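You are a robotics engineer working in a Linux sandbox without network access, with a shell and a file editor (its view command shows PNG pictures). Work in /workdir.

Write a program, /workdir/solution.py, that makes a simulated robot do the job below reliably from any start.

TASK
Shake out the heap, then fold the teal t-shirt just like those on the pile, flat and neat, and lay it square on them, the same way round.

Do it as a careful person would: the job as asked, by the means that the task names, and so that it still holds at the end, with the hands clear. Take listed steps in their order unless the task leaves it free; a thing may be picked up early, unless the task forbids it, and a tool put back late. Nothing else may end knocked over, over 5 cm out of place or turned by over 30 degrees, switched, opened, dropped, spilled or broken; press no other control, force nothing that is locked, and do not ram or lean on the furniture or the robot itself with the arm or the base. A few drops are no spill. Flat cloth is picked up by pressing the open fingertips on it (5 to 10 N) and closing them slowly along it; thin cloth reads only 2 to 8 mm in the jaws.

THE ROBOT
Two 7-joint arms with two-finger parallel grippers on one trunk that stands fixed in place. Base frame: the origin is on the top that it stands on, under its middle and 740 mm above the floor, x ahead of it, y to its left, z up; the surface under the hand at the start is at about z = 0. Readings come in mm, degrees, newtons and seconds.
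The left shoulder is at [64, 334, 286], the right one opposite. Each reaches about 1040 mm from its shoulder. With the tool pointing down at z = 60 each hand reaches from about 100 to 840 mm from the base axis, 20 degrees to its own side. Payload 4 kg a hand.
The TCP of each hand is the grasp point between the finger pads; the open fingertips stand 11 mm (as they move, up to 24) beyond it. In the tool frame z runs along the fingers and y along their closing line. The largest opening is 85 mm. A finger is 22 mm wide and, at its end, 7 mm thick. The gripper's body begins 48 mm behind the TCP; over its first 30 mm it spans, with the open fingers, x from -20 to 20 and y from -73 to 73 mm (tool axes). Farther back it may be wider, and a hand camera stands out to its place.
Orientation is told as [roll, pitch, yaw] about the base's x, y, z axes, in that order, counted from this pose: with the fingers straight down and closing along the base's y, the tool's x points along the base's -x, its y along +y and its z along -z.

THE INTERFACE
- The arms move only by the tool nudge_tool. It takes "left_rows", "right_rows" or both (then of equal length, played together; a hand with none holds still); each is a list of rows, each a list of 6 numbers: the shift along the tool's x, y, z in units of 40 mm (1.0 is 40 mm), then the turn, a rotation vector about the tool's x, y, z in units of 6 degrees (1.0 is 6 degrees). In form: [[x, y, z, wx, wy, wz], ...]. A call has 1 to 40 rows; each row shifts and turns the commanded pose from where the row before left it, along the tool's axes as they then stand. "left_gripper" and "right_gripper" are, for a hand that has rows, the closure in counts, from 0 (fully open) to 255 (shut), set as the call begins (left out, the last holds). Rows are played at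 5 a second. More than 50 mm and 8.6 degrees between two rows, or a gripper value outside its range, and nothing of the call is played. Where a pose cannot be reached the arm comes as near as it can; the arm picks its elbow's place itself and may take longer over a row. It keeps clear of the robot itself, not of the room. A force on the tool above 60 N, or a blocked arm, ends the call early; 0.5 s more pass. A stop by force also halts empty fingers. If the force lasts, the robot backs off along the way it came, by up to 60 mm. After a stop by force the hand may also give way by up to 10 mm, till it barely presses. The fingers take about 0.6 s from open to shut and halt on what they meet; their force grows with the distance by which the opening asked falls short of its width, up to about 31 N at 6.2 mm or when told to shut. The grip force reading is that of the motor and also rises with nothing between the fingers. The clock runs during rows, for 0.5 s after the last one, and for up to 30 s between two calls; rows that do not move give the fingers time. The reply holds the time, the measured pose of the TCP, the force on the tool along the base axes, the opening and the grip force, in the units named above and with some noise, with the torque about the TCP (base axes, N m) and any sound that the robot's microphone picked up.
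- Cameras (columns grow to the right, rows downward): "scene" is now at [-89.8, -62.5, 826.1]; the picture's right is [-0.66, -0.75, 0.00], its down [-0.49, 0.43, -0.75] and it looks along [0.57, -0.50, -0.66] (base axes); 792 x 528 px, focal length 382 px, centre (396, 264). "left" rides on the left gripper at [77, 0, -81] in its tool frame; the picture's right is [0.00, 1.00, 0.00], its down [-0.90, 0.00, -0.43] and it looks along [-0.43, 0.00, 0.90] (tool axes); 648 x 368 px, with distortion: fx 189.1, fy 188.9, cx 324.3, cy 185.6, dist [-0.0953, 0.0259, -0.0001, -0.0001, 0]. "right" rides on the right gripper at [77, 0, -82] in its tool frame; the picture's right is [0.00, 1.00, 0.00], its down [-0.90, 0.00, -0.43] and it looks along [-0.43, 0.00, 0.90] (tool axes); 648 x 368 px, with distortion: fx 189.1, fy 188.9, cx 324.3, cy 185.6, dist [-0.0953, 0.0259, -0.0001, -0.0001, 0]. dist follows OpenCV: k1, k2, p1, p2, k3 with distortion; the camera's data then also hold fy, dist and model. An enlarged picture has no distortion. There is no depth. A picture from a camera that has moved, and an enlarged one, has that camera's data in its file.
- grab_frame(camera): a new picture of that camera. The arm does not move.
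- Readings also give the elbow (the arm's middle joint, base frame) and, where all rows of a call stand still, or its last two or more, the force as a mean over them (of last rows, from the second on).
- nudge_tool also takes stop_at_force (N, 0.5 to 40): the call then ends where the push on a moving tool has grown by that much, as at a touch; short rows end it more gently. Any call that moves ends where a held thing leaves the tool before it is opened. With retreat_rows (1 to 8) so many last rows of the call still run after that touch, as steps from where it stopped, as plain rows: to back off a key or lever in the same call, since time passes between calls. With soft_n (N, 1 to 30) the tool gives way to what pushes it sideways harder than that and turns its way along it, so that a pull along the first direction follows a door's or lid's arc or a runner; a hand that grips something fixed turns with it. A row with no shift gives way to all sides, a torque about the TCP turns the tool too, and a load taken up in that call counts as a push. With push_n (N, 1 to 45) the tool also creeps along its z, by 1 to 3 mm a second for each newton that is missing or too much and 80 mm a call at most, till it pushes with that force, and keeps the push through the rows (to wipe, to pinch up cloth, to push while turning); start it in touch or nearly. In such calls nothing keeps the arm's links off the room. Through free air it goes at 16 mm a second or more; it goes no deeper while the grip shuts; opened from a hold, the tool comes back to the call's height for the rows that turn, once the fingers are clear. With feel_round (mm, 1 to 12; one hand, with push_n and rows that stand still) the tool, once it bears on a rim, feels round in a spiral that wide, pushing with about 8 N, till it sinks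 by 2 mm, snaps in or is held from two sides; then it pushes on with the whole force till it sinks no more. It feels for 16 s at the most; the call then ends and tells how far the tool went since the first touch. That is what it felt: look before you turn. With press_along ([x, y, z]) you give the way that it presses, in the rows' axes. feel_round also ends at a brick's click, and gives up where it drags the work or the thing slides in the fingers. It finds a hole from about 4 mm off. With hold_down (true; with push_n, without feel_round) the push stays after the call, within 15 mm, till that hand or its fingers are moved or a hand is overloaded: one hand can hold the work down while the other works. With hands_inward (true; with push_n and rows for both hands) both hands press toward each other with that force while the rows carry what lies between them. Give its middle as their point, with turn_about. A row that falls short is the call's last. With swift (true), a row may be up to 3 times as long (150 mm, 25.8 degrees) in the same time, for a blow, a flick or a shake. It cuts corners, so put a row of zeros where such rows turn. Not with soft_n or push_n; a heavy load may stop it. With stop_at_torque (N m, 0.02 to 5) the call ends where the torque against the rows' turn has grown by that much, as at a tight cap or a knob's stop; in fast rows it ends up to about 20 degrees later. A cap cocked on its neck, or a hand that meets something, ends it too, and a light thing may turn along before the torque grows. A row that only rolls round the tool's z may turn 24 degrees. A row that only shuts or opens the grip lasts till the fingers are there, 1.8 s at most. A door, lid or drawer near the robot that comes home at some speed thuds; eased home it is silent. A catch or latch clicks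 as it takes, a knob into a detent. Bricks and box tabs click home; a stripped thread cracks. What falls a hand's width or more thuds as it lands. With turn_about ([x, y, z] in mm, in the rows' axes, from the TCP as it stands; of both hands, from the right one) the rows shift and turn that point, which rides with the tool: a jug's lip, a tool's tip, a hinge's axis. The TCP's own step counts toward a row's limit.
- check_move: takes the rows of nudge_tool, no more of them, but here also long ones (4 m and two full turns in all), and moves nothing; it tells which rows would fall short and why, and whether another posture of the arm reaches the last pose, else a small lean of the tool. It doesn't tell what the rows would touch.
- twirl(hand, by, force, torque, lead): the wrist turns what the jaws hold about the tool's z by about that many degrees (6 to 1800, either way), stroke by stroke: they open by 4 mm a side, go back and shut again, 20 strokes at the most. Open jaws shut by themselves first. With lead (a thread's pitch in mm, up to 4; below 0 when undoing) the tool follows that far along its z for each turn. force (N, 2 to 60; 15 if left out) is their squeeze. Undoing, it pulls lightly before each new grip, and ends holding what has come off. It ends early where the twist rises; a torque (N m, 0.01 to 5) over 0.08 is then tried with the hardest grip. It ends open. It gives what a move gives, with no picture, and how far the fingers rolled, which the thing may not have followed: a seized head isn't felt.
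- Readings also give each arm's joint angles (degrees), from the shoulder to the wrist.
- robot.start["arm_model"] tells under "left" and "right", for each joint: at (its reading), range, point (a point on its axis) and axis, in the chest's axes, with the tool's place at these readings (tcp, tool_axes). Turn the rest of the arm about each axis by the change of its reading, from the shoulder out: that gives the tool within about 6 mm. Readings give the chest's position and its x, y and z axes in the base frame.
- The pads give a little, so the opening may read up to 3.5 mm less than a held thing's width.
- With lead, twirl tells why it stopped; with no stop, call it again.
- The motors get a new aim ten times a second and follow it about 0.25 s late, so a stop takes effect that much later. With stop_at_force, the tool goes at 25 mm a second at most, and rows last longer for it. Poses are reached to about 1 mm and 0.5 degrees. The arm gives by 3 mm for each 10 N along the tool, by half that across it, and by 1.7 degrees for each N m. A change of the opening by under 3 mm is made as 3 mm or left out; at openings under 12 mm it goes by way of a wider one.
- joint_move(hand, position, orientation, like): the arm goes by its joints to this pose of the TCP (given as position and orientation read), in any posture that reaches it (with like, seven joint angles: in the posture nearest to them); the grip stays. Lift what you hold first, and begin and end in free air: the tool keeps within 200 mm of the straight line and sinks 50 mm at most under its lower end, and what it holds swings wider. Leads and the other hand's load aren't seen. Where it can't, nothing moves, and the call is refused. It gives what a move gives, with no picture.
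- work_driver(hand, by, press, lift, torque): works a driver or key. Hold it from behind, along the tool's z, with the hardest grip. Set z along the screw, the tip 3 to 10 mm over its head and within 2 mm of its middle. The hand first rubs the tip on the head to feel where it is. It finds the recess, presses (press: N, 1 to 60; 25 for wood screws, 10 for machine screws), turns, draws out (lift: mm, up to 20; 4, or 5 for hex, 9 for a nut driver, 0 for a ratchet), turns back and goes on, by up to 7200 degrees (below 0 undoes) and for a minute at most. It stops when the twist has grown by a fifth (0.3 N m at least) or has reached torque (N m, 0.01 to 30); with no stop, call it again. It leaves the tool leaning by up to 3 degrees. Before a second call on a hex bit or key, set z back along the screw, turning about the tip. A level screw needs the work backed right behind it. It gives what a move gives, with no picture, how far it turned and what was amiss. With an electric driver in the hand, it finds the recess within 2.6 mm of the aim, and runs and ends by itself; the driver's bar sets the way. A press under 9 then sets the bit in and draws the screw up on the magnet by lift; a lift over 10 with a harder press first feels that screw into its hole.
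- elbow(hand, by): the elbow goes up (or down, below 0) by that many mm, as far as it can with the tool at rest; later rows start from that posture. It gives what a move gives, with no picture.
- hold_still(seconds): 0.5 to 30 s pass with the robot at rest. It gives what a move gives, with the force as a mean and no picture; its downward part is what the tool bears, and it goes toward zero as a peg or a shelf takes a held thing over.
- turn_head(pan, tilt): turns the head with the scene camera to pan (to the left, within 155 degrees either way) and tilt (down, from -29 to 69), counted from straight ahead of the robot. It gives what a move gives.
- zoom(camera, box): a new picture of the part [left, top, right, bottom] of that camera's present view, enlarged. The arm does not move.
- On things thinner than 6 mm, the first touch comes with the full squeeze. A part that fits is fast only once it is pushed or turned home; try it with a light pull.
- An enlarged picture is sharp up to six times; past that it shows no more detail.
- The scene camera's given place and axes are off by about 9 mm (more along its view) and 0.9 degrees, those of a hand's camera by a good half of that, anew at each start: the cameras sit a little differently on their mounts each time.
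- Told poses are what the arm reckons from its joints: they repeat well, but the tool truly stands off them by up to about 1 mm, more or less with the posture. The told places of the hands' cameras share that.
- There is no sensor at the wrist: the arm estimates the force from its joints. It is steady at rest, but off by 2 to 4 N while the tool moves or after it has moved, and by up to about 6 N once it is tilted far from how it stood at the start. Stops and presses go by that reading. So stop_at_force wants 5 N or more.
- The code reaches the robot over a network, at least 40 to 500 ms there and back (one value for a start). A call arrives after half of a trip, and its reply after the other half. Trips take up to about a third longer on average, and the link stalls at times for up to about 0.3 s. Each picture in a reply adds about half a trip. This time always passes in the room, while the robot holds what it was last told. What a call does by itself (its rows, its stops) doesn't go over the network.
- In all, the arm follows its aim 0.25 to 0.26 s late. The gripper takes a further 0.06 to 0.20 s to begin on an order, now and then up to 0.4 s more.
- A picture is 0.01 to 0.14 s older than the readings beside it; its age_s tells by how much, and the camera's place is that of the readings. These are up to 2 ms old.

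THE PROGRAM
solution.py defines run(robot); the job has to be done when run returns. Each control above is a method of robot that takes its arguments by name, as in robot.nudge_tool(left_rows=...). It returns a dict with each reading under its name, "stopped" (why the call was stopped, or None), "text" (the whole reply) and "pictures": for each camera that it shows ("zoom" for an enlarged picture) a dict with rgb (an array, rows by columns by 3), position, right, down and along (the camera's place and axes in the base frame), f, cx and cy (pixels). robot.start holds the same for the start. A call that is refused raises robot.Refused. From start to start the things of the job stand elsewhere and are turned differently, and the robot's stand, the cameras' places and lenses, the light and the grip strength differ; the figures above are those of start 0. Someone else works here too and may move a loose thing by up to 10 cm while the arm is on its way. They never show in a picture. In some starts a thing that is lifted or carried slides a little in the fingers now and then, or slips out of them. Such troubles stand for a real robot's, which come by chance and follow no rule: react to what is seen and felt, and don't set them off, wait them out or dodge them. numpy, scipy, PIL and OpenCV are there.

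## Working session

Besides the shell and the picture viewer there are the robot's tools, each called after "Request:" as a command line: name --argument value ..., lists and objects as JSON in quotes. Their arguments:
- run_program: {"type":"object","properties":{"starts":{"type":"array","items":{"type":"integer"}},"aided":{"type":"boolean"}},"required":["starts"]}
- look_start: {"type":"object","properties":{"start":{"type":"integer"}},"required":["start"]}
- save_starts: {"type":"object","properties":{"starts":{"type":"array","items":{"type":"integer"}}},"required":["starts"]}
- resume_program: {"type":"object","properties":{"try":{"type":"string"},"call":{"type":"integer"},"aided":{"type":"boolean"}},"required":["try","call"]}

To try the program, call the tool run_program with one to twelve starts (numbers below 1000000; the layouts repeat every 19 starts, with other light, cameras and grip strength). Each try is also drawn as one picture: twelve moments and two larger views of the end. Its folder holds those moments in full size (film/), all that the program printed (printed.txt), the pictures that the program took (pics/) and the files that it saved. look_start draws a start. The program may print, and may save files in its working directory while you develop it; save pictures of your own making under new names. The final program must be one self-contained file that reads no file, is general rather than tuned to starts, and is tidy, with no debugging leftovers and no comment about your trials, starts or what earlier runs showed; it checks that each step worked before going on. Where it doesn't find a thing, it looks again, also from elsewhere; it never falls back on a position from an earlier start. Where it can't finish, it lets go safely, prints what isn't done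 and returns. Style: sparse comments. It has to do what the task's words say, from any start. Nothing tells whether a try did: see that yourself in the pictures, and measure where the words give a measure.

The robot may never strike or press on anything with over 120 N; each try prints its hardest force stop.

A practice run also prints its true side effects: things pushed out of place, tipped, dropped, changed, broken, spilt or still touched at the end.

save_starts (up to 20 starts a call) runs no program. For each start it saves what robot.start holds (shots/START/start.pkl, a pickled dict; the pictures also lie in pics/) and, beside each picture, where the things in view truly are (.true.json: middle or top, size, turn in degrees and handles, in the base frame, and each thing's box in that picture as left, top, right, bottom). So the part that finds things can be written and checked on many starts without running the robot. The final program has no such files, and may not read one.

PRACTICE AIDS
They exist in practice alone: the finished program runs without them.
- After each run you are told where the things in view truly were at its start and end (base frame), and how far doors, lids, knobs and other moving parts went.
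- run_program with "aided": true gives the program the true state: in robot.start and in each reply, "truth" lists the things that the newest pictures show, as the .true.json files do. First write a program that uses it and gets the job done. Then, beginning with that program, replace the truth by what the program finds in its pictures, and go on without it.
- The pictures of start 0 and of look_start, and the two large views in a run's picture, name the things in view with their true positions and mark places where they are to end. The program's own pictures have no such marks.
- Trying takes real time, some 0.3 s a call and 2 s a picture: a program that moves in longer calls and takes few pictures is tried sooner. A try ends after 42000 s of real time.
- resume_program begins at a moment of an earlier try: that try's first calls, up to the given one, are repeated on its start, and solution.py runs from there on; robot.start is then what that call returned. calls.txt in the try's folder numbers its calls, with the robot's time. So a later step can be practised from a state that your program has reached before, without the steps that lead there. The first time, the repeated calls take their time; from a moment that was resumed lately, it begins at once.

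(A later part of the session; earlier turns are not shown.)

```bash
cd /workdir; cat src/c_see.py src/d_moves.py
```

```text
class Grid:
    """A square of the table seen from above; rows run along x, columns along y."""

    def __init__(self, middle, reach, cell):
        self.cell, self.origin = cell, np.asarray(middle, float)[:2] - reach
        self.n = int(2 * reach / cell)
        self.xy = self.origin + cell * np.moveaxis(np.indices((self.n, self.n)), 0, -1)

    def index(self, xy):
        return (xy[..., :2] - self.origin) / self.cell

    def read(self, image, xy, outside=None):
        mode = {"mode": "nearest"} if outside is None else {"cval": outside}
        return ndimage.map_coordinates(image, np.moveaxis(self.index(xy), -1, 0).reshape(2, -1), order=1, **mode).reshape(xy.shape[:-1])

    def outline(self, mask):
        curves = cv2.findContours(mask.astype(np.uint8), cv2.RETR_EXTERNAL, cv2.CHAIN_APPROX_NONE)[0]
        return self.origin + self.cell * max(curves, key=len)[:, 0, ::-1]

    def depth(self, mask):
        """Distance from the mask's edge, negative outside."""
        inside, outside = ndimage.distance_transform_edt(mask), ndimage.distance_transform_edt(~mask)
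        return self.cell * np.where(mask, inside - 0.5, 0.5 - outside)


class View:
    """A picture with its camera's place, corrected by the error of that camera's mount."""

    def __init__(self, picture, camera, mounts, balls):
        self.picture, self.camera, self.mounts, self.balls = picture, camera, mounts, balls
        self.rgb = np.ascontiguousarray(picture["rgb"]).astype(np.float32)
        self.lens = np.array([picture["f"], picture.get("fy", picture["f"])]), np.array([picture["cx"], picture["cy"]]) - 0.5

    def frame(self, error=None):
        error = self.mounts[self.camera] if error is None else error
        axes = unit([self.picture[k] for k in ("right", "down", "along")]).T
        return np.array(self.picture["position"], float) + axes @ error[:3], axes @ rotmat(error[3:])

    def project(self, points):
        eye, axes = self.frame()
        d = (points - eye) @ axes
        uv = d[..., :2] / np.maximum(d[..., 2:], 1e-3)
        if self.picture.get("dist") is not None:
            r2 = np.minimum((uv ** 2).sum(-1, keepdims=True), 9)
            uv = uv * (1 + self.picture["dist"][0] * r2 + self.picture["dist"][1] * r2 ** 2)
        return uv * self.lens[0] + self.lens[1]

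    def seen(self, points):
        """Which of the points are in the picture and not behind the robot."""
        uv, eye = self.project(points), self.frame()[0]
        shown = ((uv > 2) & (uv < np.array(self.rgb.shape[1::-1]) - 3)).all(-1)
        far = norm(points - eye)
        rays = (points - eye) / far[..., None]
        for ball in self.balls:
            d = norm(ball[:3] - eye)
            if d > ball[3]:
                along = rays @ (ball[:3] - eye)
                shown &= (along < math.sqrt(d * d - ball[3] ** 2)) | (along > far + ball[3])
        return shown

    def top(self, grid, z=0.0):
        """The picture as it would look on a plane at height z, and where that is seen."""
        points = at(grid.xy, z)
        uv = self.project(points).astype(np.float32)
        coarse = self.seen(points[::2, ::2]).astype(np.uint8)
        seen = cv2.erode(coarse.repeat(2, 0).repeat(2, 1)[:grid.n, :grid.n], np.ones((3, 3))) > 0
        return cv2.remap(self.rgb, uv[..., 0], uv[..., 1], cv2.INTER_LINEAR), seen


def tints(rgb):
    """Log ratios of green and of blue to red."""
    v = np.log(cv2.GaussianBlur(rgb, (0, 0), 0.7) + 4)
    return v[..., 1:] - v[..., :1]


def wood_tint(tint, where):
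    sample = tint[where]
    warm = sample[sample[:, 1] <= np.percentile(sample[:, 1], 50)]
    return np.median(warm, 0)


def is_wood(tint, wood):
    return (np.abs(tint - wood) < (0.15, 0.22)).all(-1)


def is_teal(tint, wood):
    t = tint - wood
    return (t[..., 0] > 0.52) & (t[..., 1] > 0.8) & (t[..., 1] > t[..., 0] + 0.08)


def find_table(views):
    """The table under the robot as a Room; a side beyond which no floor boards show is a wall."""
    grid = Grid((0, 0), 1250, 6.0)
    tops = [v.top(grid) for v in views]
    near = norm(grid.xy) < 330
    shades = [tints(rgb) for rgb, _ in tops]
    wood = wood_tint(np.array(shades), np.array([seen & near for _, seen in tops]))
    votes = sum(seen * np.where(is_wood(t, wood), 1.0, np.where(is_teal(t, wood), 0.0, -1.0)) for t, (_, seen) in zip(shades, tops))
    known = votes != 0
    points, votes = grid.xy[known], np.sign(votes[known])

    def fit(angle):
        axes = np.array([heading(angle), left_of(heading(angle))])
        local, ends = points @ axes.T, np.array([[-200.0, 200.0]] * 2)
        bins = np.arange(-1800, 1801, 3)
        for k in (0, 1, 0, 1):
            band = (local[:, 1 - k] > ends[1 - k, 0]) & (local[:, 1 - k] < ends[1 - k, 1])
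            total = np.r_[0, np.cumsum(np.histogram(local[band, k], bins, weights=votes[band])[0])]
            low, high = np.where(bins < 0, total, np.inf).argmin(), np.where(bins > 0, total, -np.inf).argmax()
            ends[k] = bins[low], bins[high]
        return total[high] - total[low], angle, axes, ends

    best = max((fit(a) for a in np.radians(np.arange(0, 90, 3))), key=lambda f: f[0])
    _, _, axes, ends = max((fit(best[1] + a) for a in np.radians(np.arange(-2.5, 2.6, 0.25))), key=lambda f: f[0])
    if np.diff(ends).min() < 450:
        raise Failed("the table top was not found")
    local, sides = grid.xy @ axes.T, []
    for k, end in np.ndindex(2, 2):
        beyond = (local[..., k] - ends[k, end]) * (2 * end - 1)
        strip = (beyond > 50) & (beyond < 250) & (local[..., 1 - k] > ends[1 - k, 0]) & (local[..., 1 - k] < ends[1 - k, 1])
        grain = []
        for rgb, seen in tops:
            grey = np.log(rgb.mean(-1) + 4)
            grain.append(np.abs(cv2.GaussianBlur(grey, (0, 0), 0.7) - cv2.GaussianBlur(grey, (0, 0), 2.5))[strip & seen])
        grain = np.concatenate(grain)
        sides.append((np.median(grain) if len(grain) > 200 else 0.0, axes[k] * (2 * end - 1), abs(ends[k, end])))
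    boards = max(s[0] for s in sides)
    return Room(ends.mean(1) @ axes, axes, np.diff(ends)[:, 0] / 2, [s[1:] for s in sides if s[0] < 0.35 * boards])


def grain_matches(a, b, grid):
    """Places where the grain of two top views agrees: point in a, point in b, weight matrix."""
    found, half, reach = [], 24, 20
    for i in range(half + reach, grid.n - half - reach, 30):
        for j in range(half + reach, grid.n - half - reach, 30):
            patch = np.s_[i - half:i + half + 1, j - half:j + half + 1]
            if a[1][patch].mean() < 0.9 or b[1][patch].mean() < 0.9:
                continue
            window = b[0][i - half - reach:i + half + reach + 1, j - half - reach:j + half + reach + 1]
            fit = cv2.matchTemplate(window, a[0][patch], cv2.TM_CCOEFF_NORMED)
            u, v = np.unravel_index(fit.argmax(), fit.shape)
            if fit[u, v] < 0.55 or min(u, v) < 2 or max(u, v) > 2 * reach - 2:
                continue
            du, dv = np.mgrid[-2:3, -2:3].reshape(2, -1)
            c = np.linalg.lstsq(np.stack([du * du / 2, du * dv, dv * dv / 2, du, dv, 1 + 0 * du], 1), fit[u + du, v + dv], rcond=None)[0]
            bend, ways = np.linalg.eigh(-np.array([[c[0], c[1]], [c[1], c[2]]]))
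            bend = np.maximum(bend - 0.004, 1e-5)
            shift = np.array([u, v]) - reach + np.clip(ways @ (ways.T @ c[3:5] / (bend + 0.004)), -1, 1)
            found.append((grid.xy[i, j], grid.xy[i, j] + grid.cell * shift, np.sqrt(bend / 0.1)[:, None] * ways.T))
    return found


def calibrate(views, room, mounts):
    """Finds the cameras' mount errors by making the table's grain agree between the views."""
    grid, names = Grid((200, 0), 750, 2.0), sorted(mounts)
    inside = room.inside(grid.xy) > 20
    spread = np.array([np.r_[[6.0] * 3, [0.011] * 3] * (1 if n == "scene" else 0.6) for n in names])
    for _ in range(2):
        tops = []
        for v in views:
            rgb, seen = v.top(grid)
            tint, good = tints(rgb), seen & inside
            if good.any():
                good &= cv2.erode(cv2.medianBlur(is_wood(tint, wood_tint(tint, good)).astype(np.uint8), 5), np.ones((9, 9))) > 0
            grey = np.log(rgb.mean(-1) + 4)
            tops.append(((cv2.GaussianBlur(grey, (0, 0), 1.0) - cv2.GaussianBlur(grey, (0, 0), 5.0)) * good, good))
        pairs = []
        for a, b in zip(*np.triu_indices(len(views), 1)):
            found = grain_matches(tops[a], tops[b], grid)
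            if len(found) >= 4:
                ends = [(views[k], (at([f[side] for f in found], 0) - views[k].frame()[0]) @ views[k].frame()[1]) for side, k in enumerate((a, b))]
                pairs.append((ends, np.array([f[2] for f in found])))
        if not pairs:
            return

        def misfit(x):
            errors, out = dict(zip(names, x.reshape(-1, 6) * spread)), [x]
            for ends, weight in pairs:
                hits = []
                for view, rays in ends:
                    eye, axes = view.frame(errors[view.camera])
                    rays = rays @ axes.T
                    hits.append(eye[:2] - eye[2] * rays[:, :2] / rays[:, 2:])
                out.append((weight @ (hits[0] - hits[1])[..., None]).ravel())
            return np.concatenate(out)

        x = (np.array([mounts[n] for n in names]) / spread).ravel()
        for loss in ("soft_l1", "cauchy"):
            x = optimize.least_squares(misfit, x, loss=loss, f_scale=1.0, max_nfev=25).x
        mounts.update(zip(names, x.reshape(-1, 6) * spread))


FINGER_BALLS = np.array([(0, s * y, z, r) for s in (-1, 1) for y, z, r in ((45, 0, 19), (50, -25, 24), (55, -50, 27), (20, 8, 19), (22, -20, 24), (15, -55, 36))], float)


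def robot_balls(arms, joints, camera):
    """Balls (x, y, z, radius) that cover the robot, as it may hide the table from a camera."""
    balls = list(fixed_balls(arms))
    for h, arm in arms.items():
        p, R, points, _ = arm.forward(joints[h])
        for a, b, r0, r1 in ((1, 3, 76, 76), (3, 5, 70, 66)):
            balls += [np.r_[points[a] * (1 - t) + points[b] * t, r0 * (1 - t) + r1 * t] for t in np.linspace(0, 1, 9)]
        if camera != h:
            balls += [np.r_[p + R @ b[:3], b[3] + 14] for b in np.array(Arm.TOOL_BALLS, float)]
        balls += [np.r_[p + R @ b[:3], b[3]] for b in FINGER_BALLS]
    return np.array(balls)


LENGTH, WIDTH, SLEEVE = 420.0, 314.0, np.array([320.0, 249.0])
OUTLINE = np.array([(0, 0), (0, 156), (253, 160), (245, 201), SLEEVE, (378, 150), (402, 100), (424, 50), (415, 20), (414, 0)], float)
PAIRS = (HANDS, HANDS[::-1])
CARRY = (10, 60, 35)
# Plays for a pinch, the best first, each with the mm by which a corner held that way falls short.
PINCHES = {(12, 25, 9): 0, PINCH: 14, (30, 45, 9): 14, (60, 45, 9): 0}
BEARABLE_FAULT = 1.0
FOLD_SPAN = 115.0


def both(pair, keys):
    """Goals from keys(side): the pair's first hand works on the side v > 0."""
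    return {hand: keys(side) for hand, side in zip(pair, (1, -1))}


def above(key, rise=100.0):
    return Key(key.tip + rise * UP, key.yaw)


def taking(key):
    return [above(key), key]


def leaving(key, way):
    """Keys that let go at key and stroke the pinched cloth flat along way."""
    end = Key(key.tip + at(way, 0), key.yaw, None, 80.0)
    return [key, end, above(end)]


def folding(start, end, yaw, height, pinch):
    """Keys that take an edge at start and turn it over to end."""
    keys = []
    for t, play in zip(np.linspace(0, np.pi, 7), (pinch, None, None, np.maximum(pinch, CARRY), None, None, np.maximum(pinch, PINCH))):
        z = 0.4 * norm(end - start) * np.sin(t) + (height + 1) * t / np.pi - 1
        keys.append(Key(at(start + (end - start) * (1 - np.cos(t)) / 2, z), yaw, play))
    return [above(keys[0])] + keys[:-1] + leaving(keys[-1], 45 * unit(end - start))


def laying(place, side, span, drop, stroke=5):
    """Keys that lay down what hangs by drop from two points; they end astride the place, with the cloth along its u."""
    v = side * span / 2
    return ([place.key(drop + 70, v, drop + 10, LOOSE), place.key(0.62 * drop, v, 0.5 * drop, LOOSE), place.key(70, v, 45)]
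            + leaving(place.key(0, v, 8, SET_DOWN), -stroke * heading(place.angle)))


def lifting(hold, point, side, span, drop, reach):
    u, v = hold.local(point)
    return taking(hold.key(u, v, -1, (25, 35, 9))) + [hold.key(u + 15, v, 90), hold.key(reach, side * span / 2, 0.9 * drop, LOOSE, 300.0)]


def hem_laying(site, side):
    return laying(site.moved(12), side, WIDTH - 30, LENGTH)


def shoulder_laying(site, side):
    return laying(site.moved(370, 0, np.pi), side, 270, 380)


def trailing(line):
    shakes = [line.key(u, 0, z, None, 520.0) for u, z in ((70, 440), (-50, 500), (70, 440), (-50, 500))]
    return [line.key(0, 0, 500, FREE)] + shakes + [line.key(20, 0, 440, LOOSE), line.key(280, 0, 190, LOOSE, 300.0), line.key(440, 0, 50)] + leaving(line.key(510, 0, 15, SET_DOWN), 30 * heading(line.angle))


def spreading(place, side, span):
    v = side * span / 2
    return [place.key(330, v, 400, LOOSE), place.key(400, v, 320), place.key(280, v, 210, LOOSE), place.key(110, v, 70)] + leaving(place.key(0, v, 12, (60, 50, 30)), -30 * heading(place.angle))


def side_folding(frame, side, u, v, end, height, pinch=PINCH):
    return folding(frame.world(u, side * v), frame.world(u, side * end), frame.angle + np.pi * (side < 0), height, pinch)


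def hem_folding(hem, side, span=105, end=355, pinch=PINCH):
    v = side * span / 2
    return [hem.key(12, v + 15 * side, 100)] + folding(hem.world(12, v), hem.world(end, v), hem.angle + np.pi / 2, 22, pinch)[1:]


def picking_up(fold, side):
    v = side * FOLD_SPAN / 2
    return [fold.key(8, v + 15 * side, 100), fold.key(8, v, 0, PINCH), fold.key(40, v, 110), fold.key(150, v, 300, LOOSE)]


def putting_down(fold, side, floor):
    """Keys that lay a folded shirt down. Its collar is drawn over the pile's edge, so that it does not curl under,
    and the grips are twisted inward till it lands, so that its flaps do not roll open."""
    v = side * FOLD_SPAN / 2
    return [fold.key(260, v, floor + 250, (25, 8, 50), 230.0, 20 * side), fold.key(250, v, floor + 203, None, 150.0),
            fold.key(135, v, floor + 132, (20, 5, 35), 150.0, 20 * side), fold.key(45, v, floor + 45, None, 130.0),
            fold.key(6, v, floor + 16, (15, 10, 25), 100.0, 5 * side), fold.key(-6, v, floor + 45, None, 80.0), fold.key(-10, v, floor + 115)]


def turning_over(pair, fold, goal, floor):
    """The two ends of the way of a folded shirt that is taken at its fold and laid on its other face."""
    return both(pair, lambda s: picking_up(fold, s)), both(pair[::-1], lambda s: putting_down(goal, s, floor))


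def patting(pile):
    """Keys that pat the shirt on the pile flat, from the collar toward the fold."""
    keys = [Key(at(pile.world(u, 0), pile.height + z), pile.angle, (25, 30, 4), speed)
            for u in (-70, -100, -130, -160, -115) for z, speed in ((58, 150.0), (6, 70.0), (58, 120.0))]
    return [above(keys[0], 45)] + keys


def dense(points, step=8.0):
    along = np.r_[0, np.cumsum(norm(np.diff(points, axis=0)))]
    return np.stack([np.interp(np.arange(0, along[-1], step), along, c) for c in points.T], -1)


def mirrored(half):
    return np.vstack([half, half[-2::-1] * (1, -1)])


HULL = dense(mirrored(OUTLINE[[0, 1, 4, 6, 7, 9]]), 35)


def crowding(plan, frame, points, edge=15.0, pile=25.0, robot=15.0):
    """How badly points (u, v) of a batch of frames come too near the table's edge, the pile or the robot's feet."""
    u, v = np.asarray(points, float).T
    xy = Frame(frame.origin[..., None, :], frame.angle[..., None]).world(u, v)
    return (excess(edge - plan.room.inside(xy), 15) + excess(pile - plan.room.from_pile(xy), 15) + excess(robot - plan.from_robot(xy), 15)).max(-1)


def patch(u0, u1, v):
    return [(a, b) for a in np.linspace(u0, u1, int((u1 - u0) / 55) + 2) for b in np.linspace(-v, v, int(v / 27) + 2)]


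FOOTPRINT = np.vstack([HULL, mirrored(OUTLINE), patch(0, 410, 150)])


def search(plan, cost, low, high, count=6, size=1500):
    """A few well-spread points between low and high where cost (of a batch) is small."""
    low, high = np.array(low, float), np.array(high, float)
    x = plan.rng.random((size, len(low)))
    for noise in (0.05, 0.025, 0.012, 0.005, None):
        c = cost(low + x * (high - low))
        seeds = []
        for i in np.argsort(c):
            if not seeds or np.abs(x[seeds] - x[i]).max(-1).min() > 0.06:
                seeds.append(i)
                if len(seeds) >= (count if noise is None else 4 * count):
                    break
        if noise is None:
            return [(c[i], low + x[i] * (high - low)) for i in seeds]
        x = np.vstack([x[seeds], np.clip(np.repeat(x[seeds], size // (8 * count), 0) + plan.rng.normal(0, noise, (len(seeds) * (size // (8 * count)), len(low))), 0, 1)])


def brushing(plan, goals, drop):
    """How badly cloth that hangs drop mm from the tips comes near the robot or leaves the table."""
    lines = [steps([3] * (len(keys) - 1)) @ np.stack(np.broadcast_arrays(*[k.tip for k in keys]), -2) for keys in goals.values()]
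    tips = np.concatenate([lines[0] * t + lines[-1] * (1 - t) for t in np.linspace(0, 1, 4 * len(lines) - 3)], -2)
    xy, top = tips[..., :2], tips[..., 2]
    post = [np.stack([POST[1, 0] / POST[1, 2] * np.maximum(z, 0), 0 * z], -1) for z in (top, top - drop)]
    near = np.min([segment_distance(xy, *post) - 30] + [norm(xy - arm.shoulder[:2]) - 55 for arm in plan.arms.values()], 0)
    return (excess(70 - near, 40) + excess(40 - plan.room.inside(xy), 80)).max(-1)


def bridge(starts, ends, x, long_way=False):
    """Joins two sets of keys by a bow; x holds its bulge (x, y, z) and extra turn at the middle."""
    a, b = np.array([k[-1].tip for k in starts.values()]), np.array([ends[h][0].tip for h in starts])
    da, db = a[0] - a[-1], b[0] - b[-1]
    turn = wrap(bearing(db) - bearing(da))
    turn -= 2 * np.pi * np.sign(turn) * long_way
    goals = {}
    for h, side in zip(starts, (0.5, -0.5)):
        first, last = starts[h][-1].yaw, ends[h][0].yaw
        fix = np.pi * round((first + turn - last) / np.pi)
        keys = []
        for t in (0.25, 0.5, 0.75):
            bow = 4 * t * (1 - t)
            line = at(heading(bearing(da) + t * turn + bow * x[..., 3]) * (norm(da) * (1 - t) + norm(db) * t), 0)
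            play = (LOOSE if len(starts) == 2 else FREE) if t == 0.5 or abs(turn) > 1.5 else None
            keys.append(Key(a.mean(0) * (1 - t) + b.mean(0) * t + bow * x[..., :3] + side * line, first + t * (last + fix - first) + bow * x[..., 3], play, 300.0))
        goals[h] = starts[h] + keys + [Key(k.tip, k.yaw + fix, k.play, k.speed, k.twist * np.cos(fix)) for k in ends[h]]
    return goals


def bridges(plan, starts, ends, drop, count=2):
    """The most promising ways from the keys starts to the keys ends, with their strain."""
    inner = {h: [Key(k[-1].tip, k[-1].yaw, LOOSE)] for h, k in starts.items()}, {h: [Key(k[0].tip, k[0].yaw, LOOSE)] for h, k in ends.items()}
    found = []
    for long_way in (False, True)[:len(starts)]:
        def cost(x):
            goals = bridge(*inner, x, long_way)
            return plan.strain(goals) + brushing(plan, goals, drop) + norm(x / (300, 300, 150, 1.2)) ** 2 + 2 * long_way
        found += [(c, bridge(starts, ends, x, long_way)) for c, x in search(plan, cost, (-500, -500, 0, -1), (500, 500, 120, 1), count, 200)]
    return sorted(found, key=lambda f: f[0])[:count]


def best_of(plan, options, enough=1.0, rounds=5):
    """Solves options (extra cost, goals) in their order till one is good enough. None if the arms can follow none."""
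    best = None
    for extra, goals in options:
        if best and best.total < extra:
            continue
        solved = plan.solve(goals, rounds=rounds)
        solved.total = solved.cost + extra
        if solved.fault == 0 and (best is None or solved.total < best.total) and plan.foresee(solved) < BEARABLE_FAULT:
            best = solved
        if best and best.total < extra + enough:
            break
    return best


def ring(middle, radius):
    return middle[:2] + radius * heading(np.arange(12) * np.pi / 6)


def wringing(starts, ends):
    """Cost of how far the cloth is carried and turned between two sets of keys."""
    a, b = np.array([k[-1].tip for k in starts.values()]), np.array([ends[h][0].tip for h in starts])
    return float(norm(a.mean(0) - b.mean(0)) / 600 + excess(abs(wrap(bearing(a[0] - a[-1]) - bearing(b[0] - b[-1]))) - 0.8, 1.0))


def frames(plan, cost, middle, reach, count=3, size=900):
    """Frames within reach of middle where cost (of a batch of frames) is small."""
    found = search(plan, lambda x: cost(Frame(x[:, :2], x[:, 2])), np.r_[middle - reach, -3.3], np.r_[middle + reach, 3.3], count, size)
    return [(c, Frame(x[:2], x[2])) for c, x in found]


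def easiest(plan, keys):
    return np.min([plan.strain(both(pair, keys)) for pair in PAIRS], 0)


def trail_lines(plan, hand, site):
    def cost(middle):
        line = middle.moved(-280)
        ends = easiest(plan, lambda s: taking(line.key(280 + 240 * s, 0, 0, PINCH)))
        return (crowding(plan, line, patch(20, 550, 50), 60, 60, 50) + 0.5 * plan.strain({hand: trailing(line)}) + ends
                + brushing(plan, {hand: trailing(line)[:6]}, 500) + (norm(middle.origin - site.world(210, 0)) / 250) ** 2)
    lines = frames(plan, cost, site.world(210, 0), 400, 2)
    opposite = frames(plan, lambda f: cost(f) + 50 * (np.cos(f.angle - lines[0][1].angle) > 0), site.world(210, 0), 400, 2)
    return [(c, f.moved(-280)) for c, f in lines + opposite]


def spread_places(plan, pair, span, site):
    def cost(middle):
        place = middle.moved(-160)
        goals = both(pair, lambda s: spreading(place, s, span))
        hem = easiest(plan, lambda s: taking(place.key(280, 140 * s, 0, PINCH)))
        return (crowding(plan, place, patch(0, 60, span / 2 + 15) + patch(60, 340, 170), 40, 45, 35) + 0.5 * plan.strain(goals) + hem
                + 0.3 * brushing(plan, goals, 300) + (norm(middle.origin - site.world(210, 0)) / 250) ** 2)
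    return [(c, f.moved(-160)) for c, f in frames(plan, cost, site.world(210, 0), 400, 2)]


def site_cost(plan, middle, heap):
    """A quick guess at how bad a batch of frames (at the shirt's middle) is for folding."""
    site, pile, foot = middle.moved(-210), plan.room.pile, POST_FOOT.mean(0)
    sides = sum(np.min([plan.strain({h: side_folding(site, s, u, v, 215 - v, 10)}) for h in HANDS], 0) for s in (1, -1) for u, v in (SLEEVE, (20, 145)))
    across = sum(excess(min(norm(p - foot), 220) - segment_distance(foot, middle.origin, p), 80) for p in (pile.middle, heap))
    return (crowding(plan, site, FOOTPRINT, 22, 40, 30) + 0.1 * crowding(plan, site, patch(-70, 0, 150) + patch(420, 490, 150), -120, 0, 0) + across
            + 0.4 * (sum(easiest(plan, lambda s: keys(site, s)) for keys in (hem_laying, shoulder_laying, hem_folding)) + sides)
            + easiest(plan, lambda s: picking_up(middle, s)) + excess(np.abs(wrap(pile.angle - site.angle - np.pi)) - 1.2, 1.5))


def best_sites(plan, heap):
    """Places to fold the shirt at, with their cost, that all later steps can be done from."""
    pile, sites = plan.room.pile, []
    for _ in range(4):
        for c, middle in frames(plan, lambda f: site_cost(plan, f, heap), np.zeros(2), 850, 16, 8000):
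            site = middle.moved(-210)
            known = any(norm(site.origin - s.origin) < 60 and abs(wrap(site.angle - s.angle)) < 0.3 for _, s in sites)
            if len(sites) == 5 or c > 25 or known or (sites and norm(middle.origin - sites[0][1].world(210, 0)) > 400):
                continue
            tasks = [[(0.1 * strain, goals) for p in PAIRS for strain, goals in bridges(plan, *turning_over(p, site.moved(200), pile.fold, pile.height), 230)]]
            tasks += [[(0, both(p, lambda s: keys(site, s))) for p in PAIRS] for keys in (shoulder_laying, hem_folding)]
            plans = list(itertools.takewhile(bool, (best_of(plan, sorted(t, key=lambda o: float(plan.strain(o[1])))) for t in tasks)))
            if len(plans) == len(tasks):
                sites.append((c + sum(p.total for p in plans), site))
        if len(sites) > 1:
            break
    if not sites:
        raise Failed("there is no room to fold the shirt")
    return sorted(sites, key=lambda s: s[0])
```

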